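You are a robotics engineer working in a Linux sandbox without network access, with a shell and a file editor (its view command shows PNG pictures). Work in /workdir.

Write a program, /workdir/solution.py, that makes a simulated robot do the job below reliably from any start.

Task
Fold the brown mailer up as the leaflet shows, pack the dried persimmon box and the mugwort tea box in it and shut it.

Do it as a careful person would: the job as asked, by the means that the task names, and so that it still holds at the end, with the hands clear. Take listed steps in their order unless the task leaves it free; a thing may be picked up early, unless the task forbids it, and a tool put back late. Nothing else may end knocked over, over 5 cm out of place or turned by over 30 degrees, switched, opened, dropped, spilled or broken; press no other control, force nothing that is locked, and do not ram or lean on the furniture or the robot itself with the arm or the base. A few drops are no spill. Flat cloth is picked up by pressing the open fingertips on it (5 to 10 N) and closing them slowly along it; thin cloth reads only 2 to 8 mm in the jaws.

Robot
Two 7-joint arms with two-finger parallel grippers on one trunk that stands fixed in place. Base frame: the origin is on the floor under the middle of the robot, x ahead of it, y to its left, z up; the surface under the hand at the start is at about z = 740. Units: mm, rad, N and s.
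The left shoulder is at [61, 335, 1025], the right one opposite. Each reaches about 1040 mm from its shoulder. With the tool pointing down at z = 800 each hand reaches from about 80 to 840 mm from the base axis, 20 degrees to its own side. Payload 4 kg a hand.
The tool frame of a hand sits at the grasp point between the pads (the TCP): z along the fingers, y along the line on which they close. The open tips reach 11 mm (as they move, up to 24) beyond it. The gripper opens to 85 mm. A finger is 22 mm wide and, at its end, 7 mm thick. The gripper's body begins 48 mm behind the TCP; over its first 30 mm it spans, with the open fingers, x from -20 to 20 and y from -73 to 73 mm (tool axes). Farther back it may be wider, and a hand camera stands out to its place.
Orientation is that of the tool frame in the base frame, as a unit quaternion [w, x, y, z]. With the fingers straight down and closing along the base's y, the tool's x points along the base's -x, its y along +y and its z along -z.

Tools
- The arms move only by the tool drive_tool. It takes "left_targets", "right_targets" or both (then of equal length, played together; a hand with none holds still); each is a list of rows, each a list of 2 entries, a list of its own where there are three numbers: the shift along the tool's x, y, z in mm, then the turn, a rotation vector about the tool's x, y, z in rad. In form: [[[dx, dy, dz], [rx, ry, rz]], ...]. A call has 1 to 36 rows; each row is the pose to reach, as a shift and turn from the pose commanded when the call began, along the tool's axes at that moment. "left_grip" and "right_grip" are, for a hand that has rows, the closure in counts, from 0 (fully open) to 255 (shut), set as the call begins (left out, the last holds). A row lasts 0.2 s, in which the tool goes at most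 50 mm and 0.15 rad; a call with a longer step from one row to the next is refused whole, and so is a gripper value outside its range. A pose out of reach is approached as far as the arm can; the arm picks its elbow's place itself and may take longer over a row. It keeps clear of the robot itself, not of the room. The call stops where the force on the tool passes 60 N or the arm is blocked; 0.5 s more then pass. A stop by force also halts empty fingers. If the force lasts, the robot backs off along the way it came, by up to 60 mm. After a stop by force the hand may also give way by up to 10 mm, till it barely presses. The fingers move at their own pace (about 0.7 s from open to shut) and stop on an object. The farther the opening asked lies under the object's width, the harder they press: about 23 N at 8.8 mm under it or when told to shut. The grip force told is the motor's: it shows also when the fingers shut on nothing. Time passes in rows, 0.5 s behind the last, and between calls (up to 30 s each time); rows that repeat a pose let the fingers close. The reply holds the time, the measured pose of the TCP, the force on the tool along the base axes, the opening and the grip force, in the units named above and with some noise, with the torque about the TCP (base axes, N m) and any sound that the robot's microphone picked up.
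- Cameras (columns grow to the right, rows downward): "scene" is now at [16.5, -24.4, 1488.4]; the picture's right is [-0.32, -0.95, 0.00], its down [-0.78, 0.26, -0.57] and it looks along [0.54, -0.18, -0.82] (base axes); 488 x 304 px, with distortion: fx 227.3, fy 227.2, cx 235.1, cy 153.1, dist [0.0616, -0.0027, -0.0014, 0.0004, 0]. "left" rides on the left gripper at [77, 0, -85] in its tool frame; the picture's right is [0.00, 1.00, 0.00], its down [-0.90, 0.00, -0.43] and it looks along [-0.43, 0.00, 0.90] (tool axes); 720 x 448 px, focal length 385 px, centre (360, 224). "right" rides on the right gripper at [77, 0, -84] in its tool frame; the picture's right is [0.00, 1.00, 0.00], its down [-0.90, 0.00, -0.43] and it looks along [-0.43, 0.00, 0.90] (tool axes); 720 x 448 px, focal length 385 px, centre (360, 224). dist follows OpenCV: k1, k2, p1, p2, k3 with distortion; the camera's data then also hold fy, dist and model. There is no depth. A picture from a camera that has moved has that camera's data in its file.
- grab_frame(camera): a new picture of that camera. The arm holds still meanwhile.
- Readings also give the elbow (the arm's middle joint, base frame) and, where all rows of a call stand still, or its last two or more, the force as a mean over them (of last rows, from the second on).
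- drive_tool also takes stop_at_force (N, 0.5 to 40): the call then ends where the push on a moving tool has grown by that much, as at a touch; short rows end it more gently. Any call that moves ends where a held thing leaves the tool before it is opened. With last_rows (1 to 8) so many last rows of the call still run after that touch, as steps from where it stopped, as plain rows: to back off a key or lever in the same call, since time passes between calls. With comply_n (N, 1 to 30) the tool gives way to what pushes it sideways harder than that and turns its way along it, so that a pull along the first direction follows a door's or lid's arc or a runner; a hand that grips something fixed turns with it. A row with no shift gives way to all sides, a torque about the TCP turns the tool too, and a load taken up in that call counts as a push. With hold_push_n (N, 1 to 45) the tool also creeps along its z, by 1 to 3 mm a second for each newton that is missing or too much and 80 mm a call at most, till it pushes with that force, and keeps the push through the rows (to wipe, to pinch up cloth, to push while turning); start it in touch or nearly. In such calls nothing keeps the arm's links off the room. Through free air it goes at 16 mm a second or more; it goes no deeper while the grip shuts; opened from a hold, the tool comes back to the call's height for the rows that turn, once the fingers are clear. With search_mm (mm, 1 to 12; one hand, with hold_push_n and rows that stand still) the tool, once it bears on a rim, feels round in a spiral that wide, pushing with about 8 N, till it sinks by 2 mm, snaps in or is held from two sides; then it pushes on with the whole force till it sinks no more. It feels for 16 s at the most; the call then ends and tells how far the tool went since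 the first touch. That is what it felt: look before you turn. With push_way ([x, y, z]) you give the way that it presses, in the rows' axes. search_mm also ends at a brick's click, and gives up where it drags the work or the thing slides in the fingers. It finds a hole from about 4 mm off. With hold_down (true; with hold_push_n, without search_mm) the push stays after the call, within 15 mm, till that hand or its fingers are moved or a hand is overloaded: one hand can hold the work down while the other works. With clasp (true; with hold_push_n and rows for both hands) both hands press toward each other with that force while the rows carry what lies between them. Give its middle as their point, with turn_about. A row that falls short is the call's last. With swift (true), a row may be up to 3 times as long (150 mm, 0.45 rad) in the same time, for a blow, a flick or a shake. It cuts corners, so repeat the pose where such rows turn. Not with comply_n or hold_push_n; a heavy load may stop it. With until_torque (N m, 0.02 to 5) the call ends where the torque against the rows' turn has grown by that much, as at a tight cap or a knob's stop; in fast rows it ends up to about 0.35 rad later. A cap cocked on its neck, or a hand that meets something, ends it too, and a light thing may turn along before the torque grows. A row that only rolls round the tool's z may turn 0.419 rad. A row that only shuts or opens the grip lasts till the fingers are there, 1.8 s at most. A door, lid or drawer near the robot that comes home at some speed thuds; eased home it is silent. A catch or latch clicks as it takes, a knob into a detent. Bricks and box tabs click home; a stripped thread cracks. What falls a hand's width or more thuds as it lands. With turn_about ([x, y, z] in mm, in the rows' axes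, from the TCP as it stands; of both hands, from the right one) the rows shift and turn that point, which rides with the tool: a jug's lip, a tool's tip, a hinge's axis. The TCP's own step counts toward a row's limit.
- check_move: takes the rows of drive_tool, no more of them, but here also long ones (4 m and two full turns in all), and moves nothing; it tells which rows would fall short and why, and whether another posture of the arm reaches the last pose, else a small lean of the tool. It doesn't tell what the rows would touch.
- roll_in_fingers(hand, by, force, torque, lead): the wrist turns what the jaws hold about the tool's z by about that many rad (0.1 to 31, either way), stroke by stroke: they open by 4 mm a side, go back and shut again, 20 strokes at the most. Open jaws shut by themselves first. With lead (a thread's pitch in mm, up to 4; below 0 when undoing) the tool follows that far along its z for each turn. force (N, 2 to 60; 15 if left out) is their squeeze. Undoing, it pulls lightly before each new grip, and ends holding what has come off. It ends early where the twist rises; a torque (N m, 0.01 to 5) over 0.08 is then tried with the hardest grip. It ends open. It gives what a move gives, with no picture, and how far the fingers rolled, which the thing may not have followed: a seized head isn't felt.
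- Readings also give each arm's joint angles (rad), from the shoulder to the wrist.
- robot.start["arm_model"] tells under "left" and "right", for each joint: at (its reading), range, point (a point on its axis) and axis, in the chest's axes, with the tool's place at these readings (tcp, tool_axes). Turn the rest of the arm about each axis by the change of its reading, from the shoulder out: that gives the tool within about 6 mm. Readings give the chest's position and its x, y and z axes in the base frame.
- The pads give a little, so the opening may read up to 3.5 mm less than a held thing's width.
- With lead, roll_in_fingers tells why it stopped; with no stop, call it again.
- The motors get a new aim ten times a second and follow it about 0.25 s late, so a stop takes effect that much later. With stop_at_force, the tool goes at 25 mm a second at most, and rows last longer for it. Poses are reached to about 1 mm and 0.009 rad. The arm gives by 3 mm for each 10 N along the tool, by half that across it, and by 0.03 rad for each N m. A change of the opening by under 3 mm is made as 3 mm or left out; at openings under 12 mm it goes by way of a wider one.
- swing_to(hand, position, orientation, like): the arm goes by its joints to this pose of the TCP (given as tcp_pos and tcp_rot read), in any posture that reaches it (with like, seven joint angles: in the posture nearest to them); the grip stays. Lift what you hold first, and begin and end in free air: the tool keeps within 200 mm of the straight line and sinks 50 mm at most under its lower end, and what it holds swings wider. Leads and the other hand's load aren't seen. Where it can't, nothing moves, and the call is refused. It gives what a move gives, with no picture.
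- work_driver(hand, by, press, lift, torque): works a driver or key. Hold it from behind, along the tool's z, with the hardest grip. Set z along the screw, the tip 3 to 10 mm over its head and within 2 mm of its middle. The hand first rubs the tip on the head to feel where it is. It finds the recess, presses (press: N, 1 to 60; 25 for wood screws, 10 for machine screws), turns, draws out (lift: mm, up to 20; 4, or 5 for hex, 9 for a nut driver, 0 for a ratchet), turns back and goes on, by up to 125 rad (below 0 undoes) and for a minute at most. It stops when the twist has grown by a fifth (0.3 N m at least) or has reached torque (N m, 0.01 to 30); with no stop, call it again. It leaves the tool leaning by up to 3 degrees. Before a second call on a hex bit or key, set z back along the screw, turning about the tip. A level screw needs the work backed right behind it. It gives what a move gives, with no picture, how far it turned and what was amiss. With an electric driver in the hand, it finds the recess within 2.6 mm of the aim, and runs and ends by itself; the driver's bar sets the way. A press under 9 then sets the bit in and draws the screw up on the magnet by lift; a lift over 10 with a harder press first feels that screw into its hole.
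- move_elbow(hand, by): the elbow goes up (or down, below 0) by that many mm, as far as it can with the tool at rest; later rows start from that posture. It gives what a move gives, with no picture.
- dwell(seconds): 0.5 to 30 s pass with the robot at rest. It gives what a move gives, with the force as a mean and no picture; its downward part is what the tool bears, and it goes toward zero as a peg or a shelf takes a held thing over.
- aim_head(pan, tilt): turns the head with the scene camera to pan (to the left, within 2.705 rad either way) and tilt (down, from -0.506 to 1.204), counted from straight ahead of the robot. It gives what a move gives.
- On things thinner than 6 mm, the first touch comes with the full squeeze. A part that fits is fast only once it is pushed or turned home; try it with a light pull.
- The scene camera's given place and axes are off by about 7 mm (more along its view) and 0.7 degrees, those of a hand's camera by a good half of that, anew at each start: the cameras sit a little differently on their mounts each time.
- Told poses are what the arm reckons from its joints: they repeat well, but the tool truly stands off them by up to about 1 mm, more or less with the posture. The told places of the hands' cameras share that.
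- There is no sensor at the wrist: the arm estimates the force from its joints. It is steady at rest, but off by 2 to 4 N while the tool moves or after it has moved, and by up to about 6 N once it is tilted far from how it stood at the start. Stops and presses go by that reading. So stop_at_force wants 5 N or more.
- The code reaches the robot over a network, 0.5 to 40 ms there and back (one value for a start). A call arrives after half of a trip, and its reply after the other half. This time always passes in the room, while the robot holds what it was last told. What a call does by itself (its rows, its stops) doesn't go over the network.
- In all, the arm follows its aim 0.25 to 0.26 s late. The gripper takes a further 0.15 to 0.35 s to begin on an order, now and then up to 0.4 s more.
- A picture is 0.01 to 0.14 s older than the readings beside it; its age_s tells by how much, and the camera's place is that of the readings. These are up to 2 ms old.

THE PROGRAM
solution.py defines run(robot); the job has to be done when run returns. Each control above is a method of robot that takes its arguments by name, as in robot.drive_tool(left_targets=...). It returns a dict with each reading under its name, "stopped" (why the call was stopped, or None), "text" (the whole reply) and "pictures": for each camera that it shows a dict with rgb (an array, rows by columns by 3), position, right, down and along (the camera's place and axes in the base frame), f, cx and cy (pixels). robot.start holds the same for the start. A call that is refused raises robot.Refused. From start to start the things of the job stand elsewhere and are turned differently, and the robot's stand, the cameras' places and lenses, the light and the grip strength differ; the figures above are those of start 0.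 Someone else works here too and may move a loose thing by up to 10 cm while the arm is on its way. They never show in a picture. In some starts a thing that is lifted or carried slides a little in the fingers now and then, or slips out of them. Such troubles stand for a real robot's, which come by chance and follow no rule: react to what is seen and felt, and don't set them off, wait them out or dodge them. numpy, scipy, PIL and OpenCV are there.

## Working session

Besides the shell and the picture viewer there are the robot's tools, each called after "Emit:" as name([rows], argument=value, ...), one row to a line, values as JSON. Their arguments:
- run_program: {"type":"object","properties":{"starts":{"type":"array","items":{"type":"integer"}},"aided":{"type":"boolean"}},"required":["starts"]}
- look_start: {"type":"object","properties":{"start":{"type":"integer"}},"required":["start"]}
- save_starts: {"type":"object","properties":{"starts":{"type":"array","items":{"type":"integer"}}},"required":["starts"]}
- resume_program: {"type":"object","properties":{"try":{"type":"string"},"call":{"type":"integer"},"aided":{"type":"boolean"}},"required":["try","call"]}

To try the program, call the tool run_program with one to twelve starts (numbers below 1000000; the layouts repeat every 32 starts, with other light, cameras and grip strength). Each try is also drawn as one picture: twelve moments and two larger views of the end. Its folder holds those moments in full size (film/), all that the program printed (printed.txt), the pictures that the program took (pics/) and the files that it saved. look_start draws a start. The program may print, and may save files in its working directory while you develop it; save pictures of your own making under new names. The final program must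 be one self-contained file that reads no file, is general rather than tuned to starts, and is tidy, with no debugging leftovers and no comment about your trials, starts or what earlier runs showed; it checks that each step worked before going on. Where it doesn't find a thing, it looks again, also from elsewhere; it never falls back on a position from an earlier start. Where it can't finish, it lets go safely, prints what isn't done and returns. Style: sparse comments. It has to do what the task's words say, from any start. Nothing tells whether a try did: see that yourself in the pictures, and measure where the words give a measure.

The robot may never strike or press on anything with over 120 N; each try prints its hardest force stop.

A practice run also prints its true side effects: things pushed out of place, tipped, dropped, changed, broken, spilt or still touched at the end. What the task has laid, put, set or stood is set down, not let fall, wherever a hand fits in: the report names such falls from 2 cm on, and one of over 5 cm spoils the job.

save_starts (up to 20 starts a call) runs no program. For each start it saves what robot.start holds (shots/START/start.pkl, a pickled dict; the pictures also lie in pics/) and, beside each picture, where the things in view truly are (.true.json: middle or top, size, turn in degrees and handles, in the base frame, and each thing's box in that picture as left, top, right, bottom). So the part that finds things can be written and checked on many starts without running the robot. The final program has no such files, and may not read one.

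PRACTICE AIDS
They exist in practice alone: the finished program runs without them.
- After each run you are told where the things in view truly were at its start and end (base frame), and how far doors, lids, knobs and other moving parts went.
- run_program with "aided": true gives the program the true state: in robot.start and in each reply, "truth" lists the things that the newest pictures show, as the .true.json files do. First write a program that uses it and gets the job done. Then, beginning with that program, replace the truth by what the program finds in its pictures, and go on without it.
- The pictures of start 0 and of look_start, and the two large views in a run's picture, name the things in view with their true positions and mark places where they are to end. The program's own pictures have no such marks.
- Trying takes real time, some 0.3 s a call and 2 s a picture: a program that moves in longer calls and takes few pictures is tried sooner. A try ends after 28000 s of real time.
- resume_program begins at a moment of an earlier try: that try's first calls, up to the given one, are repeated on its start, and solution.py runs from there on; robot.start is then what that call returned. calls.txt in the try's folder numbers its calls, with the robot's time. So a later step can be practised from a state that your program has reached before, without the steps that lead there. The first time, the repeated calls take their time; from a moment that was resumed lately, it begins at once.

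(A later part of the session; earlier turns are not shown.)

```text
301 pack the mugwort tea box FAILED own drop
both packed

start 98: the program ran to its end; ended at 721 s after 316 calls; force stops 0; side effects: none; picture: runs/068_start98/film.png
truly, at the start (base frame, mm): brown mailer middle [534.0, -104.0, 741.0], turned -72.0 degrees; dried persimmon box middle [680.0, 245.0, 750.0], turned -90.0 degrees; brown mailer inside top [538.0, -103.0, 743.0], turned -72.0 degrees; mugwort tea box middle [680.0, -425.0, 749.0], turned -90.0 degrees; brown mailer left inner wall middle [471.0, 85.0, 741.0], turned to 0.0 degrees (shut 90.0, open 0.0); brown mailer left wall top middle [482.0, 53.0, 741.0], turned to 0.0 degrees (shut 90.0, open 0.0); brown mailer right inner wall middle [596.0, -293.0, 741.0], turned to 0.0 degrees (shut 90.0, open 0.0); brown mailer right front ear middle [487.0, -247.0, 741.0], turned to -0.0 degrees (shut 90.0, open 0.0); brown mailer left back ear middle [580.0, 39.0, 741.0], turned to 0.0 degrees (shut 90.0, open 0.0); brown mailer right wall top middle [586.0, -260.0, 741.0], turned to 0.0 degrees (shut 90.0, open 0.0); brown mailer left outer wall middle [493.0, 20.0, 741.0], turned to -0.0 degrees (shut 90.0, open 0.0); brown mailer right outer wall middle [575.0, -227.0, 741.0], turned to -0.0 degrees (shut 90.0, open 0.0); brown mailer left lid wing middle [670.0, 58.0, 741.0], turned to 0.0 degrees (shut 90.0, open 0.0); brown mailer left front ear middle [411.0, -17.0, 741.0], turned to -0.0 degrees (shut 90.0, open 0.0); brown mailer right back ear middle [657.0, -191.0, 741.0], turned to 0.0 degrees (shut 90.0, open 0.0); brown mailer front wall middle [448.0, -132.0, 741.0], turned to 0.0 degrees (shut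 90.0, open 0.0)
truly, at the end (base frame, mm): brown mailer middle [510.0, -12.0, 741.0], turned -88.0 degrees; dried persimmon box middle [512.0, -1.0, 753.0], turned -88.0 degrees; brown mailer inside top [514.0, -12.0, 743.0], turned -88.0 degrees; mugwort tea box middle [512.0, -21.0, 772.0], turned -88.0 degrees; brown mailer right lid wing middle [574.0, -120.0, 863.0], turned to 3.2 degrees (shut 90.0, open 0.0); brown mailer right wall top middle [513.0, -107.0, 804.0], turned to 90.8 degrees (shut 90.0, open 0.0); brown mailer right front ear middle [480.0, -108.0, 772.0], turned to 89.5 degrees (shut 90.0, open 0.0); brown mailer right outer wall middle [513.0, -111.0, 773.0], turned to 89.6 degrees (shut 90.0, open 0.0); brown mailer right inner wall middle [513.0, -103.0, 773.0], turned to 88.6 degrees (shut 90.0, open 0.0); brown mailer right back ear middle [546.0, -106.0, 772.0], turned to 89.5 degrees (shut 90.0, open 0.0); brown mailer tuck flap middle [574.0, -10.0, 947.0], turned to 0.1 degrees (shut 90.0, open 0.0); brown mailer left lid wing middle [567.0, 100.0, 863.0], turned to 0.1 degrees (shut 90.0, open 0.0); brown mailer lid middle [571.0, -10.0, 862.0], turned to -1.4 degrees (shut 90.0, open 0.0); brown mailer front wall middle [450.0, -14.0, 773.0], turned to 89.6 degrees (shut 90.0, open 0.0); brown mailer back wall middle [569.0, -10.0, 773.0], turned to 89.4 degrees (shut 90.0, open 0.0); brown mailer left wall top middle [506.0, 83.0, 805.0], turned to 90.1 degrees (shut 90.0, open 0.0)
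truly, parts that move: brown mailer left inner wall turns from 90 (shut) to 0 (open) degrees: 0 at the start, 0 to 109.8 on the way, 89.3 at the end; brown mailer left wall top turns from 90 (shut) to 0 (open) degrees: 0 at the start, -0.2 to 98.9 on the way, 90.1 at the end; brown mailer right inner wall turns from 90 (shut) to 0 (open) degrees: 0 at the start, 0 to 108.5 on the way, 88.6 at the end; brown mailer right front ear turns from 90 (shut) to 0 (open) degrees: -0 at the start, -0 to 156.6 on the way, 89.5 at the end; brown mailer left back ear turns from 90 (shut) to 0 (open) degrees: 0 at the start, -1.3 to 157.7 on the way, 89.5 at the end; brown mailer right wall top turns from 90 (shut) to 0 (open) degrees: 0 at the start, 0 to 98.9 on the way, 90.8 at the end; brown mailer left outer wall turns from 90 (shut) to 0 (open) degrees: -0 at the start, -0.1 to 90.4 on the way, 89.6 at the end; brown mailer right outer wall turns from 90 (shut) to 0 (open) degrees: -0 at the start, -0.1 to 90.4 on the way, 89.6 at the end
['f', 'a']
204 pack the dried persimmon box FAILED a move was stopped (stopped in row 8 (left hand): the held thing left the tool; the commanded pose is now the measured one)
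218 pack the dried persimmon box NOT DONE
dropped mugwort tea box a
264 pack the mugwort tea box FAILED own drop
278 pack the mugwort tea box NOT DONE
302 pack the mugwort tea box NOT DONE
both packed

start 102: the program ran to its end; ended at 697 s after 319 calls; force stops 0; side effects: parcel left side is still touched; parcel left inner is still touched; picture: runs/068_start102/film.png
truly, at the start (base frame, mm): brown mailer middle [598.0, -186.0, 741.0], turned -99.0 degrees; dried persimmon box middle [730.0, 195.0, 750.0], turned -90.0 degrees; brown mailer inside top [602.0, -187.0, 743.0], turned -99.0 degrees; mugwort tea box middle [730.0, -475.0, 749.0], turned -90.0 degrees
truly, at the end (base frame, mm): brown mailer middle [571.0, -52.0, 742.0], turned -87.0 degrees; dried persimmon box middle [572.0, -41.0, 753.0], turned -87.0 degrees; brown mailer inside top [575.0, -52.0, 743.0], turned -87.0 degrees; mugwort tea box middle [574.0, -62.0, 772.0], turned -87.0 degrees; brown mailer left front ear middle [534.0, 41.0, 772.0], turned to 89.5 degrees (shut 90.0, open 0.0); brown mailer left wall top middle [566.0, 43.0, 805.0], turned to 90.4 degrees (shut 90.0, open 0.0); brown mailer left inner wall middle [567.0, 39.0, 773.0], turned to 90.0 degrees (shut 90.0, open 0.0); brown mailer left outer wall middle [566.0, 46.0, 773.0], turned to 89.6 degrees (shut 90.0, open 0.0); brown mailer left back ear middle [600.0, 44.0, 772.0], turned to 89.5 degrees (shut 90.0, open 0.0); brown mailer front wall middle [512.0, -55.0, 773.0], turned to 89.6 degrees (shut 90.0, open 0.0); brown mailer left lid wing middle [635.0, 61.0, 862.0], turned to -0.3 degrees (shut 90.0, open 0.0); brown mailer back wall middle [631.0, -50.0, 773.0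], turned to 89.3 degrees (shut 90.0, open 0.0); brown mailer lid middle [641.0, -49.0, 861.0], turned to -9.1 degrees (shut 90.0, open 0.0); brown mailer right lid wing middle [646.0, -159.0, 862.0], turned to 1.0 degrees (shut 90.0, open 0.0); brown mailer right front ear middle [543.0, -149.0, 772.0], turned to 89.5 degrees (shut 90.0, open 0.0); brown mailer right inner wall middle [576.0, -144.0, 773.0], turned to 87.7 degrees (shut 90.0, open 0.0)
truly, parts that move: brown mailer right inner wall turns from 90 (shut) to 0 (open) degrees: 0 at the start, 0 to 109.6 on the way, 87.7 at the end; brown mailer right wall top turns from 90 (shut) to 0 (open) degrees: 0 at the start, -0.8 to 99 on the way, 91.6 at the end; brown mailer right back ear turns from 90 (shut) to 0 (open) degrees: 0 at the start, -3.8 to 156.5 on the way, 89.5 at the end; brown mailer right outer wall turns from 90 (shut) to 0 (open) degrees: -0 at the start, -0.1 to 90.4 on the way, 89.6 at the end; brown mailer right lid wing turns from 90 (shut) to 0 (open) degrees: 0 at the start, -11.4 to 74.3 on the way, 1 at the end; brown mailer right front ear turns from 90 (shut) to 0 (open) degrees: -0 at the start, -0 to 156.8 on the way, 89.5 at the end; brown mailer back wall turns from 90 (shut) to 0 (open) degrees: -0 at the start, -0 to 136.5 on the way, 89.3 at the end; brown mailer lid turns from 90 (shut) to 0 (open) degrees: -0 at the start, -20.5 to -0 on the way, -9.1 at the end
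['far', 'e']
dropped mugwort tea box e
255 pack the mugwort tea box FAILED own drop
269 pack the mugwort tea box NOT DONE
281 pack the mugwort tea box FAILED the mugwort tea box cannot be got at
295 pack the mugwort tea box NOT DONE
both packed
```

```bash
cd /workdir; wc -l src/*.py; grep '>> spot' runs/068_start{90,98,93,95}/log.txt
```

```text
  219 src/a_core.py
   66 src/b_model.py
  265 src/c_sight.py
   80 src/core0.py
   32 src/dev0.py
   31 src/kin0.py
  647 src/m_job.py
 1340 total
runs/068_start90/log.txt:13 >> spot dried p [729.4, 229.3, 180.1] 0.89 true [729.0, 228.0, 750.0] -90.0 tilt 0
runs/068_start90/log.txt:13 >> spot mugwort None 0.00 
runs/068_start90/log.txt:13 >> spot mugwort [729.2, -424.3, 179.6] 1.07 true [730.0, -425.0, 749.0] -90.0 tilt 0
runs/068_start90/log.txt:207 >> spot dried p [729.4, 228.5, 180.0] 1.06 true [729.0, 228.0, 750.0] -90.0 tilt 0
runs/068_start90/log.txt:209 >> spot dried p [728.6, 227.8, 180.0] 0.91 true [729.0, 228.0, 750.0] -90.0 tilt 0
runs/068_start90/log.txt:217 >> spot dried p [825.6, 229.5, 179.7] 1.07 true [825.0, 229.0, 750.0] -91.0 tilt 0
runs/068_start90/log.txt:222 >> spot dried p [735.9, 230.3, 180.0] 1.07 true [738.0, 229.0, 750.0] -90.0 tilt 0
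runs/068_start90/log.txt:224 >> spot dried p [737.4, 228.4, 179.7] 0.94 true [738.0, 229.0, 750.0] -90.0 tilt 0
runs/068_start90/log.txt:233 >> spot dried p [569.3, -7.4, 2.9] 1.09 true [570.0, -7.0, 753.0] -87.0 tilt 0
runs/068_start90/log.txt:249 >> spot mugwort [729.9, -424.8, 179.8] 1.07 true [730.0, -425.0, 749.0] -90.0 tilt 0
runs/068_start90/log.txt:251 >> spot mugwort [729.3, -424.4, 179.9] 0.90 true [730.0, -425.0, 749.0] -90.0 tilt 0
runs/068_start90/log.txt:259 >> spot mugwort [821.3, -424.5, 177.6] 1.10 true [822.0, -425.0, 749.0] -92.0 tilt 0
runs/068_start90/log.txt:264 >> spot mugwort [735.7, -425.4, 177.6] 1.08 true [738.0, -426.0, 749.0] -92.0 tilt 0
runs/068_start90/log.txt:266 >> spot mugwort [736.8, -425.3, 178.0] 0.88 true [738.0, -426.0, 749.0] -92.0 tilt 0
runs/068_start90/log.txt:275 >> spot mugwort [571.8, -26.5, 3.1] 0.78 true [573.0, -29.0, 772.0] -88.0 tilt 0
runs/068_start90/log.txt:289 >> spot mugwort [572.2, -26.5, 2.4] 0.90 true [572.0, -29.0, 772.0] -88.0 tilt 0
runs/068_start98/log.txt:13 >> spot dried p [680.2, 244.3, 180.1] 1.11 true [680.0, 245.0, 750.0] -90.0 tilt 0
runs/068_start98/log.txt:13 >> spot mugwort None 0.00 
runs/068_start98/log.txt:13 >> spot mugwort [680.3, -425.1, 179.9] 1.07 true [680.0, -425.0, 749.0] -90.0 tilt 0
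runs/068_start98/log.txt:198 >> spot dried p [680.2, 244.4, 0.0] 1.06 true [680.0, 245.0, 750.0] -90.0 tilt 0
runs/068_start98/log.txt:200 >> spot dried p [680.2, 242.9, 0.0] 0.96 true [680.0, 245.0, 750.0] -90.0 tilt 0
runs/068_start98/log.txt:215 >> spot dried p None 0.00 
runs/068_start98/log.txt:228 >> spot dried p [581.7, 217.9, 1.5] 1.06 true [582.0, 219.0, 750.0] -88.0 tilt 0
runs/068_start98/log.txt:230 >> spot dried p [582.2, 217.8, 2.2] 0.99 true [582.0, 219.0, 750.0] -88.0 tilt 0
runs/068_start98/log.txt:239 >> spot dried p [512.8, -0.1, 2.8] 1.09 true [513.0, 1.0, 753.0] -87.0 tilt 0
runs/068_start98/log.txt:255 >> spot mugwort [681.0, -424.3, 0.0] 1.10 true [680.0, -425.0, 749.0] -90.0 tilt 0
runs/068_start98/log.txt:257 >> spot mugwort [680.7, -424.3, 179.9] 0.92 true [680.0, -425.0, 749.0] -90.0 tilt 0
runs/068_start98/log.txt:275 >> spot mugwort None 0.00 
runs/068_start98/log.txt:288 >> spot mugwort [674.7, -424.7, 0.0] 1.07 true [674.0, -425.0, 749.0] -90.0 tilt 0
runs/068_start98/log.txt:290 >> spot mugwort [674.2, -424.2, 180.0] 0.88 true [674.0, -425.0, 749.0] -90.0 tilt 0
runs/068_start98/log.txt:299 >> spot mugwort [512.9, -19.3, 2.5] 0.77 true [512.0, -22.0, 772.0] -88.0 tilt 0
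runs/068_start98/log.txt:313 >> spot mugwort [512.5, -19.9, 1.4] 1.02 true [512.0, -21.0, 772.0] -88.0 tilt 0
runs/068_start93/log.txt:13 >> spot dried p [642.6, 375.4, 0.6] 0.56 true [641.0, 375.0, 750.0] -89.0 tilt 0
runs/068_start93/log.txt:13 >> spot mugwort None 0.00 
runs/068_start93/log.txt:13 >> spot mugwort [680.9, -324.8, 180.1] 1.02 true [680.0, -325.0, 749.0] -90.0 tilt 0
runs/068_start93/log.txt:214 >> spot dried p [642.6, 374.6, 0.6] 1.11 true [641.0, 375.0, 750.0] -89.0 tilt 0
runs/068_start93/log.txt:216 >> spot dried p [642.0, 374.5, 0.8] 0.96 true [641.0, 375.0, 750.0] -89.0 tilt 0
runs/068_start93/log.txt:234 >> spot dried p [507.7, 3.6, 4.5] 0.70 true [507.0, 6.0, 753.0] -86.0 tilt 0
runs/068_start93/log.txt:260 >> spot dried p [508.0, 1.7, 4.5] 0.70 true [507.0, 6.0, 753.0] -86.0 tilt 0
runs/068_start93/log.txt:286 >> spot dried p [507.8, 1.5, 4.4] 0.70 true [507.0, 5.0, 753.0] -86.0 tilt 0
runs/068_start95/log.txt:13 >> spot dried p [679.2, 294.1, -0.1] 1.10 true [680.0, 295.0, 750.0] -90.0 tilt 0
runs/068_start95/log.txt:13 >> spot mugwort None 0.00 
runs/068_start95/log.txt:13 >> spot mugwort [680.3, -375.6, 0.2] 1.07 true [680.0, -375.0, 749.0] -90.0 tilt 0
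runs/068_start95/log.txt:214 >> spot dried p [679.0, 294.7, 0.1] 1.11 true [680.0, 295.0, 750.0] -90.0 tilt 0
runs/068_start95/log.txt:216 >> spot dried p [679.1, 293.8, 0.1] 0.94 true [680.0, 295.0, 750.0] -90.0 tilt 0
runs/068_start95/log.txt:234 >> spot dried p [515.0, 52.1, -4.6] 0.44 true [508.0, 44.0, 787.0] -86.0 tilt 37
runs/068_start95/log.txt:260 >> spot dried p [507.7, 20.9, 4.9] 0.63 true [509.0, 21.0, 753.0] -86.0 tilt 0
runs/068_start95/log.txt:286 >> spot dried p [508.3, 20.4, 4.9] 0.67 true [509.0, 20.0, 753.0] -86.0 tilt 0
```

```bash
cd /workdir; cat src/m_job.py
```

```text
# ---------------------------------------------------------------- the job

Hold = namedtuple('Hold', 'side take opening way_out')
SHARES = (0, 0.25, 0.5)


def apart(a, b):
    """How far two places lie apart, in mm and in degrees."""
    return vec(np.linalg.norm(a.origin - b.origin), abs((a.yaw - b.yaw + 90) % 180 - 90))


def walls(back, front, spread):
    return {'back': (back, spread), 'front': (front, spread)}


def side_wall(side, outer, top, inner, spread):
    return {('outer', side): (outer, spread), ('top', side): (top, spread), ('inner', side): (inner, spread)}


class Job:
    def __init__(self, robot):
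        self.arms, self.eyes = Arms(robot), Eyes(robot)
        self.goal = self.held = self.bearing = None
        self.places = {}

    @property
    def box(self):
        return self.eyes.box

    def steps(self):
        """What is to be done, what does it, and what tells that it is done."""
        def shows(side, folds, shares=SHARES):
            return partial(self.look, side, folds, shares)

        wings = {('wing', side): (2, 3) for side in HAND}
        yield 'find the things', self.survey, lambda: self.goal is not None
        yield "bring the blank to the table's edge", self.square_up, self.squared
        yield 'raise the back wall', self.raise_back, shows(RIGHT, {'back': (76, 6), 'lid': (-7, 3)} | wings)
        yield 'raise the front wall', self.raise_front, shows(RIGHT, {'front': (77, 6)})
        for side in (RIGHT, LEFT):
            ears = {('front ear', side): (89, 4), ('back ear', side): (89, 4)}
            yield f'fold the {HAND[side]} ears in', partial(self.fold_ears, side), shows(side, walls(63, 65, 5) | ears)
        for side in (LEFT, RIGHT):
            wall = f'the {HAND[side]} wall'
            yield f'raise {wall}', partial(self.raise_side, side), shows(side, side_wall(side, 39, 3, 19, 5))
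            yield f'crease {wall}', partial(self.crease_side, side), shows(side, side_wall(side, 52, 52, 20, 6))
            yield f'lock {wall}', partial(self.roll_side, side), partial(self.locked, side)
        for item in (PERSIMMONS, TEA):
            yield f'pack the {item.name}', partial(self.pack, item), partial(self.packed, item)
        yield 'fold the tuck flap', self.fold_tuck, shows(RIGHT, {'back': (91, 2), 'tuck': (80, 5)})
        for side in (RIGHT, LEFT):
            yield f'fold the {HAND[side]} wing', partial(self.fold_wing, side), shows(side, {('wing', side): (96, 4)})
        yield 'shut the lid', self.shut_lid, shows(LEFT, {'lid': (89, 3), 'tuck': (91, 1)}, (0, 0.25, 0.5, 0.7, 0.85))
        yield 'press the lid home', self.press_lid, self.lid_flush

    def attempt(self, action, done, tries=4):
        for n in range(tries):
            try:
                if n:
                    self.clear()
                    if done():
                        return
                action()
                if done():
                    return
                trouble = Failed('the pictures do not show it done')
            except Failed as failure:
                trouble = failure
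        raise trouble

    def clear(self):
        """Sets down what is carried, lets go of everything and takes both hands out of the way."""
        arms, holder = self.arms, self.held and self.held.side
        for side in sorted(HAND, key=lambda side: side == holder):
            with suppress(Failed):
                if side == holder:
                    self.release()
                elif arms.read(side, 'grip_force') > 10 and arms.grips(side, 1, 70):
                    if arms.grips(side, 15, 70):
                        arms.go(side, arms.shifted(side, (0, 0, -90)), step=5, touch=6)
                    arms.grip(side, arms.read(side, 'opening') + 10)
            with suppress(Failed):
                arms.go(side, arms.backed(side, 40), step=15)
            self.withdraw(side)

    def withdraw(self, side):
        p, R = self.arms.goal[side]
        x, y, z = self.box.local(p)
        with suppress(Failed):
            self.arms.go(side, *((self.box.point((x, out, max(z, 150))), R) for out in (y, side * max(side * y, 280))))
        self.arms.swing(side, self.park(side))

    # ------------------------------------------------------------ looking

    def stand(self):
        """A place near the mailer around which both hands move freely."""
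        return Frame(*np.clip(self.box.origin[:2], (520, -190), (610, 80)), 0)

    def park(self, side, y=330):
        return self.stand().tip((60, side * y, 230), attitude(side, 270))

    def vantage(self, side, frame=None):
        return (frame or self.box).tip((-30, side * 205, 195), attitude(side, 180, 25, 15))

    def beside(self, side, y=140):
        """A pose on the way to and from a forward lean that keeps the wrist from passing through straight."""
        return self.box.tip((-65, side * y, 140), attitude(side, 15, -5, 5))

    def stand_by(self, side):
        if self.arms.wrist_flipped(side):
            self.withdraw(side)
        self.arms.go(side, self.vantage(side), opening=0)

    def look(self, side, expected=None, shares=()):
        """Sees where the mailer stands now and tells whether it has the expected folds."""
        for _ in range(4):
            before = self.box
            self.stand_by(side)
            there = self.eyes.track(self.eyes.view(HAND[side]), expected or {}, shares)
            if there is None:
                self.eyes.scan()
            elif apart(before, self.box)[0] < 25:
                return there
        raise Failed('the mailer cannot be made out')

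    def find(self, item, side):
        """Searches the table for a small box, on that side first."""
        for side in (side, -side):
            if self.held and self.held.side == side:
                self.release()
            for y in (330, 450, 220):
                self.arms.go(side, self.park(side, y), opening=0)
                place, share = self.eyes.spot(self.eyes.view(HAND[side]), item)
                if share > SURE:
                    return place
            self.arms.go(side, self.park(side))
        raise Failed(f'the {item.name} is nowhere to be seen')

    def survey(self):
        arms, eyes = self.arms, self.eyes
        eyes.scan()
        for side in (RIGHT, LEFT):
            arms.swing(side, self.park(side))
        arms.move({side: [arms.goal[side]] for side in HAND}, opening=dict.fromkeys(HAND, 0))
        views, stand = [eyes.view(camera) for camera in HAND.values()], self.stand()
        for side in HAND:
            overhead = stand.tip((-40, -side * 110, 260), attitude(-side, 45, 20))
            arms.move({side: [self.vantage(side, stand)], -side: [overhead]})
            views += [eyes.view(HAND[side]), eyes.view(HAND[-side])]
        eyes.calibrate(views)
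        for side, camera in HAND.items():
            arms.correct(side, vec(*(eyes.mounts[camera, i] for i in range(3))))
        arms.go(LEFT, self.vantage(LEFT, stand))
        for item, side in ((PERSIMMONS, LEFT), (TEA, RIGHT)):
            sightings = (eyes.spot(view, item) for view in views)
            self.places[item] = next((place for place, share in sightings if share > SURE), None) or self.find(item, side)
        y = 0.0
        for place in self.places.values():
            other = eyes.edge.local(place.origin)[1]
            y = min(y, other - 245) if self.side_of(place) == LEFT else max(y, other + 300)
        self.goal = Frame(*eyes.edge.point((85, y, 0))[:2], eyes.edge.yaw)

    def side_of(self, place):
        return LEFT if place.origin[1] > self.box.origin[1] else RIGHT

    # ------------------------------------------------------------ holding

    def press(self, side, x, y, R, give=15.0):
        """Holds the card down with shut fingertips; the arm's give makes the force."""
        self.arms.go(side, self.box.low_tip((x, y, 10), R))
        self.arms.go(side, self.box.low_tip((x, y, CARD - give), R), step=7)

    def lift_off(self, side, up=35.0):
        self.arms.go(side, self.arms.shifted(side, (0, 0, up)), step=12)

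    def hold(self, side, take):
        """Has one hand keep the mailer in place, and the other look at it afresh."""
        if not self.held or self.held[:2] != (side, take):
            self.release()
            self.held = Hold(side, take, *take(side))
            self.look(-side)

    def release(self):
        if self.bearing:
            self.eyes.folds.update(walls(63, 65, 5), lid=(-7, 3))
        if self.held:
            side, _, opening, (first, *rest) = self.held
            self.held = self.bearing = None
            self.arms.go(side, first, opening=opening, step=6, rest=2)
            self.arms.go(side, *rest)
            self.stand_by(side)

    def hold_floor(self, side):
        box = self.box
        if side == LEFT:
            x, R = 15, attitude(side, 10, 25)
            way = [box.tip((-30, 190, 170), attitude(side, 40, 25)), box.tip((0, 75, 100), R)]
        else:
            x, R = -3, attitude(side, 270, 15)
            way = [box.low_tip((-8, -150, 150), R), box.low_tip((x, -70, 85), R)]
        way.append(box.low_tip((x, side * 55, 30), R))
        self.arms.go(side, *way, opening=0)
        self.press(side, x, side * 55, R)
        return 0, way[::-1]

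    def hold_ears(self, side):
        """Stands the front and back walls up by drawing two ears together and pressing them on the floor."""
        arms = self.arms

        def at(z, opening):
            return self.box.tip((0, side * 97, z), attitude(side, 270), opening)

        way = [self.box.tip((-20, side * 190, 170), attitude(side, 270, 15)), at(110, 60)]
        arms.go(side, *way)
        arms.go(side, at(78, 66), opening=66, rest=3)
        arms.go(side, at(61, 66), step=5)
        arms.go(side, at(55, 46), opening=46, step=3, rest=1)
        arms.go(side, at(40, 28), opening=28, step=3, rest=1)
        if arms.lag(side)[2] < 3.5:
            raise Failed('the fingers missed the ears')
        self.bearing = {True: arms.goal[side], False: arms.shifted(side, (0, 0, arms.lag(side)[2] + 1.5))}
        self.eyes.folds.update(walls(92, 92, 2), lid=(-10, 3))
        return 60, [at(66, 60), *way[::-1]]

    def bear(self, side, firmly):
        """A firm hold on the ears leans the walls into the side wall's way; a light one lets the box slide."""
        if self.bearing:
            self.arms.go(side, self.bearing[firmly], step=3, rest=1)

    def hold_wall_top(self, side):
        high, near, down = (self.box.tip((0, side * 91, z), attitude(side)) for z in (115, 74, 50))
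        self.arms.go(side, high, opening=0)
        self.arms.go(side, near)
        self.arms.go(side, down, step=4, rest=3)
        if self.arms.lag(side)[2] < 8:
            raise Failed('the fingers missed the top of the wall')
        return 0, [near, high]

    def hold_wall(self, side):
        """Grips a side wall, with the hand leaning out of the way."""
        self.withdraw(side)
        arms, R = self.arms, attitude(side, lean=42)
        way = [self.beside(side), self.box.tip((-39, side * 94.8, 92), R, 9)]
        arms.go(side, *way, opening=32)
        way.append(self.box.tip((-26, side * 94.8, 52), R, 9))
        arms.go(side, way[-1], step=12)
        arms.grip(side, 0)
        if not arms.grips(side, 5, 14):
            raise Failed('the fingers missed the wall')
        return 32, way[::-1]

    # ------------------------------------------------------------ folding

    def squared(self, slack=1.0):
        x, y, _ = self.goal.local(self.box.origin)
        return max(abs(x) / 5, abs(y) / 12, abs(self.box.yaw - self.goal.yaw) / 2.5) < slack

    def square_up(self):
        """Drags the blank with both hands till its front wall hangs over the table's edge."""
        arms, goal = self.arms, self.goal

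        def tips(box, z):
            return {s: [box.tip((35, s * 165, z), attitude(s, roll))] for s, roll in ((LEFT, 50), (RIGHT, 180))}

        for _ in range(5):
            box = self.box
            if self.squared():
                return
            arms.move({s: tips(box, 50)[s] + tips(box, 9)[s] for s in HAND}, opening=dict.fromkeys(HAND, 0))
            arms.move(tips(box, -3), step=6)
            far = max(np.linalg.norm(tips(box, 0)[s][0][0] - tips(goal, 0)[s][0][0]) for s in HAND)
            stops = [Frame(*(box.origin + t * (goal.origin - box.origin))[:2], box.yaw + 1.15 * t * (goal.yaw - box.yaw))
                     for t in np.linspace(0, 1 + 3 / far, int(far // 25) + 2)[1:]]
            arms.move({s: [tips(f, -3)[s][0] for f in stops] for s in HAND}, step=13)
            arms.move(tips(stops[-1], 20), step=12)
            self.eyes.box = goal
            self.look(RIGHT)

    def peel(self, side, R, x, crease, radius, angle):
        """Lifts a flat flap by friction: the finger's back pushes on its free edge and follows it round."""
        def at(a, r, z=0.0):
            return self.box.low_tip((x, side * (crease + r * cos(a) + 7.5), z + r * sin(a)), R)

        self.arms.go(side, at(0, radius + 9, 50), at(0, radius + 9, 8), opening=0)
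        self.arms.go(side, at(0, radius + 8, -2.2), at(0, radius - 7, -1.8), step=4)
        self.arms.go(side, *(at(a, radius - 7, 0.5) for a in np.linspace(0, angle, int(angle / 5) + 1)[1:]))
        self.arms.go(side, at(angle, radius + 8, 2), step=8)

    def raise_back(self):
        """Peels up a wing of the lid and, gripping it, folds the back wall far enough over to keep its bend."""
        self.square_up()
        arms, box = self.arms, self.box
        holding = attitude(LEFT, 20, lean=22)
        arms.go(LEFT, box.low_tip((192, 45, 50), holding), opening=0)
        self.press(LEFT, 192, 45, holding)
        self.peel(RIGHT, attitude(RIGHT, 180, lean=10), 188, WING_Y, 54.5, 75)
        self.lift_off(LEFT)

        def wing(back, lid, fold, twist=0.0, depth=0.0):
            angles = {'back': back, 'lid': lid, ('wing', RIGHT): fold}
            R = turn(y=twist) @ attitude(RIGHT, 180, tilt=90)
            return box.tip(*carried(('wing', RIGHT), angles, (190, -123 + depth, MID), R), CARD)

        def through(*knots):
            return [wing(*(vec(*a) + t * (vec(*b) - a))) for a, b in zip(knots, knots[1:]) for t in np.arange(1, 7) / 6]

        holding = attitude(LEFT, 0, lean=44)
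        arms.move({LEFT: [box.low_tip((-35, 10, 40), holding)],
                   RIGHT: [box.tip((190, -165, 75), attitude(RIGHT, 180, tilt=30)), wing(0, 0, 33, depth=-35)]},
                  opening={RIGHT: 24})
        self.press(LEFT, -35, 10, holding, 12)
        arms.go(RIGHT, wing(0, 0, 33), step=12)
        self.pinch(RIGHT, arms.goal[RIGHT])
        most = (138, -12, -12, 14)
        arms.go(RIGHT, *through((0, 0, 33, 0), (30, 0, 15, 0), (65, -3, 0, 4), (100, -8, -8, 10), most), carrying=True)
        arms.wait(7)
        arms.go(RIGHT, *through(most, (108, -6, -6, 6), (78, 0, 4, 0)))
        arms.grip(RIGHT, 30)
        arms.go(RIGHT, arms.backed(RIGHT, 70), step=20)
        self.lift_off(LEFT)
< truncated lines 322-350 >
...    arms.go(RIGHT, *(under(a) for a in range(0, 50, 7)), *(behind(a) for a in range(58, 143, 7)))
        arms.wait(7)
        arms.go(RIGHT, *(behind(a) for a in (120, 100, 80)), nose(-105, 60), step=15)
        arms.go(RIGHT, nose(-105, 95), aside)

    def fold_ears(self, side):
        self.hold(-side, self.hold_floor)
        arms, box, R = self.arms, self.box, attitude(side, 180, tilt=55)
        arms.raise_elbow(side)
        arms.go(side, box.tip((-87, side * 190, 90), R))
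        for end in (-1, 1):
            def at(inward, out):
                return box.tip((end * (65 - inward), side * (EAR_Y + out + 4.3), 32), R)

            def sweep(a):
                r, corner = (44, -11) if a <= 90 else (np.interp(a, (90, 150), (22, 43)), 11)
                return at(r * sin(a) - MID * cos(a) + corner, r * cos(a) + MID * sin(a))

            arms.go(side, at(-22, 75))
            arms.go(side, at(-22, 42), step=20)
            arms.go(side, *(sweep(a) for a in (*range(0, 161, 10), 167)))
            arms.wait(4)
            arms.go(side, at(34, -15), at(34, 75), step=20)

    def raise_side(self, side):
        """Peels up the side flap's end, slips the fingertips under it and sweeps the outer wall up."""
        self.hold(-side, self.hold_floor if side == LEFT else self.hold_wall_top)
        self.peel(side, attitude(side, 180), 0, 166, 63.3, 60)
        self.look(side, {('top', side): (2, 2), ('inner', side): (16, 10)})
        arms, box = self.arms, self.box

        def tip(y, z, tilt):
            return box.tip((0, side * y, z), attitude(side, 180, tilt))

        def sweep(a):
            r = np.interp(a, (0, 20, 50), (128, 120, 114))
            return tip(FLOOR_Y + r * cos(a), r * sin(a), np.interp(a, (12, 45), (28, 55)))

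        arms.go(side, tip(245, 60, 20))
        arms.go(side, tip(243, 40, 20), tip(240, 7, 28), tip(227, 7, 28), step=15)
        arms.go(side, *(sweep(a) for a in np.arange(8, 105, 4)))
        arms.go(side, *(sweep(a) for a in (85, 70, 55, 40)), tip(235, 70, 55))

    def crease_side(self, side):
        """Breaks the first of the two creases at the wall's top: a push close to it, then a flat press on it."""
        self.hold(-side, self.hold_ears if side == LEFT else self.hold_wall_top)
        arms, box = self.arms, self.box

        def corner(outer, top, inner, tilt, sink=0.0):
            angles = {('outer', side): outer, ('top', side): top, ('inner', side): inner}
            p, _ = carried(('inner', side), angles, (0, side * (INNER_Y + 16), 0))
            return box.pose(p - vec(0, 0, sink), attitude(side, 90, tilt), (11, 0, tip_reach(0)))

        arms.go(side, box.tip((0, side * 235, 65), attitude(side, 90, 55)), corner(22, 5, 20, 62))
        arms.go(side, *(corner(a, 5, 20, np.interp(a, (45, 90), (62, 45))) for a in range(26, 91, 4)))
        arms.go(side, corner(93, 15, 28, 30), corner(93, 35, 32, 12), corner(93, 60, 25, 2, 2), step=3)
        self.bear(-side, False)
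        arms.go(side, corner(93, 85, 5, -3, 6), corner(93, 90, 0, -8, 13), step=3)
        arms.wait(4)
        arms.go(side, corner(90, 60, 20, 0), corner(80, 40, 20, 20), corner(60, 40, 20, 35), corner(35, 30, 20, 50),
                box.tip((0, side * 235, 110), attitude(side, 110, 40)), step=20)
        self.bear(-side, True)

    def roll_side(self, side):
        """One finger tucks the inner wall down; the jaws then squeeze it to the outer wall and push its tabs home."""
        self.hold(-side, self.hold_ears if side == LEFT else self.hold_wall_top)
        arms, box = self.arms, self.box

        def pad(y, z, opening, tilt=0.0, roll=0.0):
            return box.pose(vec(0, side * y, z), attitude(side, roll, tilt), (0, -side * opening / 2, tip_reach(opening)))

        arms.go(side, box.tip((0, side * 235, 140), attitude(side, 60, 10)), pad(180, 115, 50, 15, 20),
                pad(160, 90, 50, 20, 15), opening=50)
        arms.go(side, pad(118, 86, 50, 35, 8), pad(98, 83, 50, 40, 4), pad(80, 80, 50, 38), step=8)
        self.bear(-side, False)
        arms.go(side, pad(65, 74, 50, 30), pad(56, 62, 50, 14), pad(52, 50, 50), step=8)
        for y, z in ((53, 38), (60, 24), (65, 13), (70, 9)):
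            arms.go(side, pad(y, z, 101 - y), opening=101 - y, step=5, rest=1)
        self.release()
        for _ in range(5):
            arms.go(side, pad(90, 10, 9.5), opening=0, step=2.5, rest=8)
            if arms.wait_till(lambda: arms.grips(side, 5, 10.5)):
                arms.go(side, pad(90, -8, 9.5), step=3, rest=2)
                arms.wait_till(partial(self.tabs_home, side))
                arms.go(side, arms.shifted(side, (0, 0, arms.lag(side)[2])), step=4)
            if self.tabs_home(side):
                break
            arms.go(side, arms.goal[side], opening=14, rest=2)
            arms.go(side, pad(87.5, 11, 14), step=4)
        else:
            arms.go(side, pad(30, 14, 85), opening=85, step=12)
            raise Failed('the tabs do not click home')
        arms.go(side, arms.goal[side], opening=30, rest=2)
        arms.go(side, box.tip((0, side * 95, 90), attitude(side)), step=25)
        self.held = Hold(side, self.hold_wall_top, *self.hold_wall_top(side))

    def tabs_home(self, side):
        """Each wall has two tabs, and the left wall comes first."""
        return self.arms.clicks >= (2 if side == LEFT else 4)

    def locked(self, side):
        upright = self.look(-side, walls(89, 89, 2) | side_wall(side, 89.6, 93, 87, 1), SHARES)
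        return upright and self.tabs_home(side)

    # ------------------------------------------------------------ packing

    def draw_near(self, side, item):
        """Slides a small box toward the robot with the fingertips on its top."""
        x, y, _ = self.places[item].origin

        def at(x, z):
            R = attitude(side, 270, lean=np.interp(x, (690, 830), (0, 28)))
            return Frame(x, y, 0).low_tip((0, 0, item.height + z), R)

        self.arms.go(side, at(700, 50), at(x, 15), opening=0)
        self.arms.go(side, *(at(x - way, -5) for way in (0, 30, 60, 90)), step=7)
        self.lift_off(side)
        self.places[item] = Frame(x - 90, y, 0)

    def dislodge(self, side, item):
        """Pushes a small box that leans on a side wall off it, toward its lower end."""
        x, y, _ = self.box.local(self.places[item].origin)
        start, end = (150, 60) if abs(y) < FLOOR_Y else (50, 140)

        def at(y, z):
            return self.box.tip((np.clip(x, -25, 10), side * y, z), attitude(side, 270))

        self.places[item] = Frame(*self.box.point((x, side * 190, 0))[:2], 0)
        self.arms.go(side, at(220, 150), at(start, 150), at(start, 110), opening=0)
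        if not self.arms.go(side, at(start, 69), step=5, touch=8):
            self.arms.go(side, at(end, 69), step=5, touch=12)
        self.lift_off(side, 70)

    def approach(self, side, item):
        """Brings the open jaws over a small box and follows it till it lies still."""
        arms, near = self.arms, False
        for _ in range(10):
            was = self.places[item]
            if all(abs(self.box.local(was.origin)[:2]) < (FLOOR_X + 20, FLOOR_Y - 5 + item.length / 2)):
                self.dislodge(side, item)
                break
            if near:
                arms.go(side, was.tip((0, 0, 40), attitude(side, 270), item.width), opening=76)
            else:
                x, y, _ = was.origin
                arms.go(side, Frame(min(x, 700), y, 0).tip((0, -side * 10, 170), attitude(side, 270)), opening=76)
            place, share = self.eyes.spot(self.eyes.view(HAND[side]), item)
            if place is None and not near:
                place = self.find(item, side)
            sure = share > SURE
            if place:
                place = self.places[item] = Frame(*place.origin[:2], side * ((side * place.yaw + 145) % 180 - 145))
                if self.side_of(place) != side:
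                    break
                if sure and np.linalg.norm(place.origin[:2] - SHOULDER * (1, side)) > REACH:
                    self.draw_near(side, item)
                    sure = False
                if near and sure and max(apart(was, place)) < 4:
                    return place
            near = sure
        raise Failed(f'the {item.name} cannot be got at')

    def pack(self, item):
        side = self.side_of(self.places[item])
        self.hold(-side, self.hold_wall)
        place = self.approach(side, item)
        arms, box, R, z = self.arms, self.box, attitude(side, 270), max(5.0, 12.5 - item.level)

        def at(x, y, height):
            return box.tip((x, side * y, z + height), R, item.width)

        if arms.go(side, place.tip((0, 0, z), R, item.width), step=10, touch=10):
            raise Failed(f'the fingers came down on the {item.name}')
        arms.grip(side, 0)
        if not arms.grips(side, item.width - 5, item.width + 3):
            raise Failed(f'the fingers missed the {item.name}')
        arms.go(side, arms.shifted(side, (0, 0, 15)), step=10, carrying=True)
        x, y, _ = box.local(place.origin)
        arms.go(side, at(max(x - 30, 20), max(side * y - 30, 225), 15), at(20, 225, 15), at(-8, 195, 20), at(-8, 178, 76),
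                at(-8, 10, 76), at(2, 10, 60), at(2, 10, item.level + 15), step=30, carrying=True)
        arms.go(side, at(2, 10, item.level - 1), step=5)
        arms.go(side, arms.goal[side], opening=item.width + 4, rest=2)
        arms.go(side, at(2, 10, 60), at(-10, 25, 95), step=20)

    def packed(self, item):
        """Tells whether a small box lies flat in the mailer; only then does its whole outline fit from above."""
        side = self.side_of(self.places[item])
        self.arms.go(side, self.box.tip((-18, side * 15, 170), attitude(side, 270)))
        place, share = self.eyes.spot(self.eyes.view(HAND[side]), item, item.level)
        self.arms.go(side, self.box.tip((-30, side * 160, 170), attitude(side, 270, 15)))
        self.look(side)
        if place and share > WHOLE and all(abs(self.box.local(place.origin)[:2]) < (30, 40)):
            return True
        self.places[item] = place or self.places[item]
        return False

    # ------------------------------------------------------------ shutting

    def fold_tuck(self):
        self.hold(LEFT, self.hold_wall)
        arms, box = self.arms, self.box

        def flap(fold, y=57.0, lid=0.0):
            angles = {'back': 90, 'lid': lid, 'tuck': fold}
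            return box.tip(*carried('tuck', angles, (270, -y, MID), attitude(RIGHT, 0, 90)), CARD)

        arms.go(RIGHT, box.tip((0, -150, 190), attitude(RIGHT, 270, 40)), flap(5, 135, -5), opening=76)
        arms.go(RIGHT, flap(5, lid=-5), step=20)
        self.pinch(RIGHT, flap(0))
        arms.go(RIGHT, *(flap(a) for a in range(8, 137, 8)), carrying=True)
        arms.wait(6)
        arms.go(RIGHT, *(flap(a) for a in range(128, 79, -8)))
        arms.grip(RIGHT, 30)
        arms.go(RIGHT, flap(80, 165), step=25)

    def fold_wing(self, side):
        """Sweeps the wing round with one finger, then pinches it against the lid."""
        self.hold(-side, self.hold_wall)
        arms, box = self.arms, self.box

        def tips(x, y, opening):
            return box.tip((x, side * y, 133), attitude(side, 270, 82), opening)

        def sweep(a):
            r, corner = (46, 7) if a <= 90 else (39, 0)
            return tips(FLOOR_X - r * sin(a) + MID * cos(a) + corner + 25, WING_Y + r * cos(a) + MID * sin(a), 50)

        arms.go(side, tips(-10, 185, 50), tips(118, 175, 50), opening=50)
        arms.go(side, tips(118, 133, 50), step=20)
        arms.go(side, *(sweep(a) for a in range(0, 141, 10)))
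        arms.go(side, tips(FLOOR_X - 3, 50, 12), opening=12, rest=2)
        arms.wait(3)
        arms.go(side, tips(FLOOR_X - 8, 55, 50), opening=50, rest=2)
        arms.go(side, tips(FLOOR_X - 12, 90, 50), tips(FLOOR_X - 12, 135, 50), step=15)
        arms.go(side, box.tip((-10, side * 190, 150), attitude(side, 270, 60)))

    def on_lid(self, angle, above=0.0):
        p, _ = carried('lid', {'back': 90, 'lid': angle}, (LID_X + 85, -62, 0))
        return self.box.pose(p + vec(0, 0, above), attitude(RIGHT, 270, 25), (11, 0, tip_reach(0)))

    def shut_lid(self):
        """The left jaws sit astride the tuck flap's crease and steer it in; then the right hand takes the lid over."""
        self.hold(RIGHT, self.hold_wall)
        arms, box = self.arms, self.box

        def astride(lid, tuck, opening, lean=0.0):
            p, _ = carried('tuck', {'back': 90, 'lid': lid, 'tuck': tuck}, (TUCK_X + 34, 22, 0))
            return box.pose(p, attitude(LEFT, 270, 0, lean), (0, -opening / 2, tip_reach(opening)))

        arms.go(LEFT, box.tip((40, 170, 235), attitude(LEFT, 270, 40)), box.tip((50, 22, 225), attitude(LEFT, 270), 60), opening=60)
        arms.go(LEFT, astride(0, 65, 60), step=15)
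        arms.go(LEFT, *(astride(0, a, 60) for a in range(70, 125, 6)))
        arms.go(LEFT, astride(2, 124, 31), opening=31, step=8, rest=2)
        arms.go(LEFT, *(astride(a, 122, 31) for a in range(8, 25, 4)))
        self.held = None
        arms.grip(RIGHT, 32)
        arms.go(RIGHT, arms.backed(RIGHT, 45), self.beside(RIGHT, 200))
        self.stand_by(RIGHT)
        arms.go(RIGHT, box.tip((-15, -200, 150), attitude(RIGHT, 270, 25)))
        arms.go(LEFT, *(astride(a, 120, 36, (a - 24) * 0.55) for a in range(28, 69, 4)), opening=36)
        arms.go(RIGHT, self.on_lid(68, 25), self.on_lid(68, 8), self.on_lid(69), step=20)
        arms.go(LEFT, arms.backed(LEFT, 60), opening=48, step=12)
        arms.go(RIGHT, *(self.on_lid(a) for a in range(72, 91, 2)))
        self.bear_on_lid(5)

    def bear_on_lid(self, seconds):
        """The crease sets while it is held; a lid that is let go quickly jumps up."""
        self.arms.go(RIGHT, self.on_lid(90, -10), step=4)
        self.arms.wait(seconds)
        self.arms.go(RIGHT, self.on_lid(90, 14), step=1.5)
        self.arms.go(RIGHT, self.on_lid(90, 45))
        self.arms.move({side: [self.vantage(side)] for side in HAND})

    def press_lid(self):
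        self.arms.go(RIGHT, self.on_lid(90, 60), self.on_lid(90, 25), opening=0)
        self.bear_on_lid(30)

    def lid_flush(self):
        """Seen from low down at the side, a lid that stands ajar shows above the walls."""
        self.look(LEFT)
        self.arms.go(LEFT, self.box.tip((-45, 185, 80), attitude(LEFT, 90, 84)))
        angle = self.eyes.gauge(self.eyes.view(HAND[LEFT]), 'lid', range(75, 91))
        self.stand_by(LEFT)
        return angle > 84


def run(robot):
    job = Job(robot)
    steps = list(job.steps())
    for n, (_, action, done) in enumerate(steps):
        try:
            job.attempt(action, done)
        except Failed as failure:
            with suppress(Failed):
                job.clear()
            print(f'Gave up, since {failure}. Not done:', '; '.join(what for what, _, _ in steps[n:]))
            return
    print('The mailer is folded up, packed and shut.')
```

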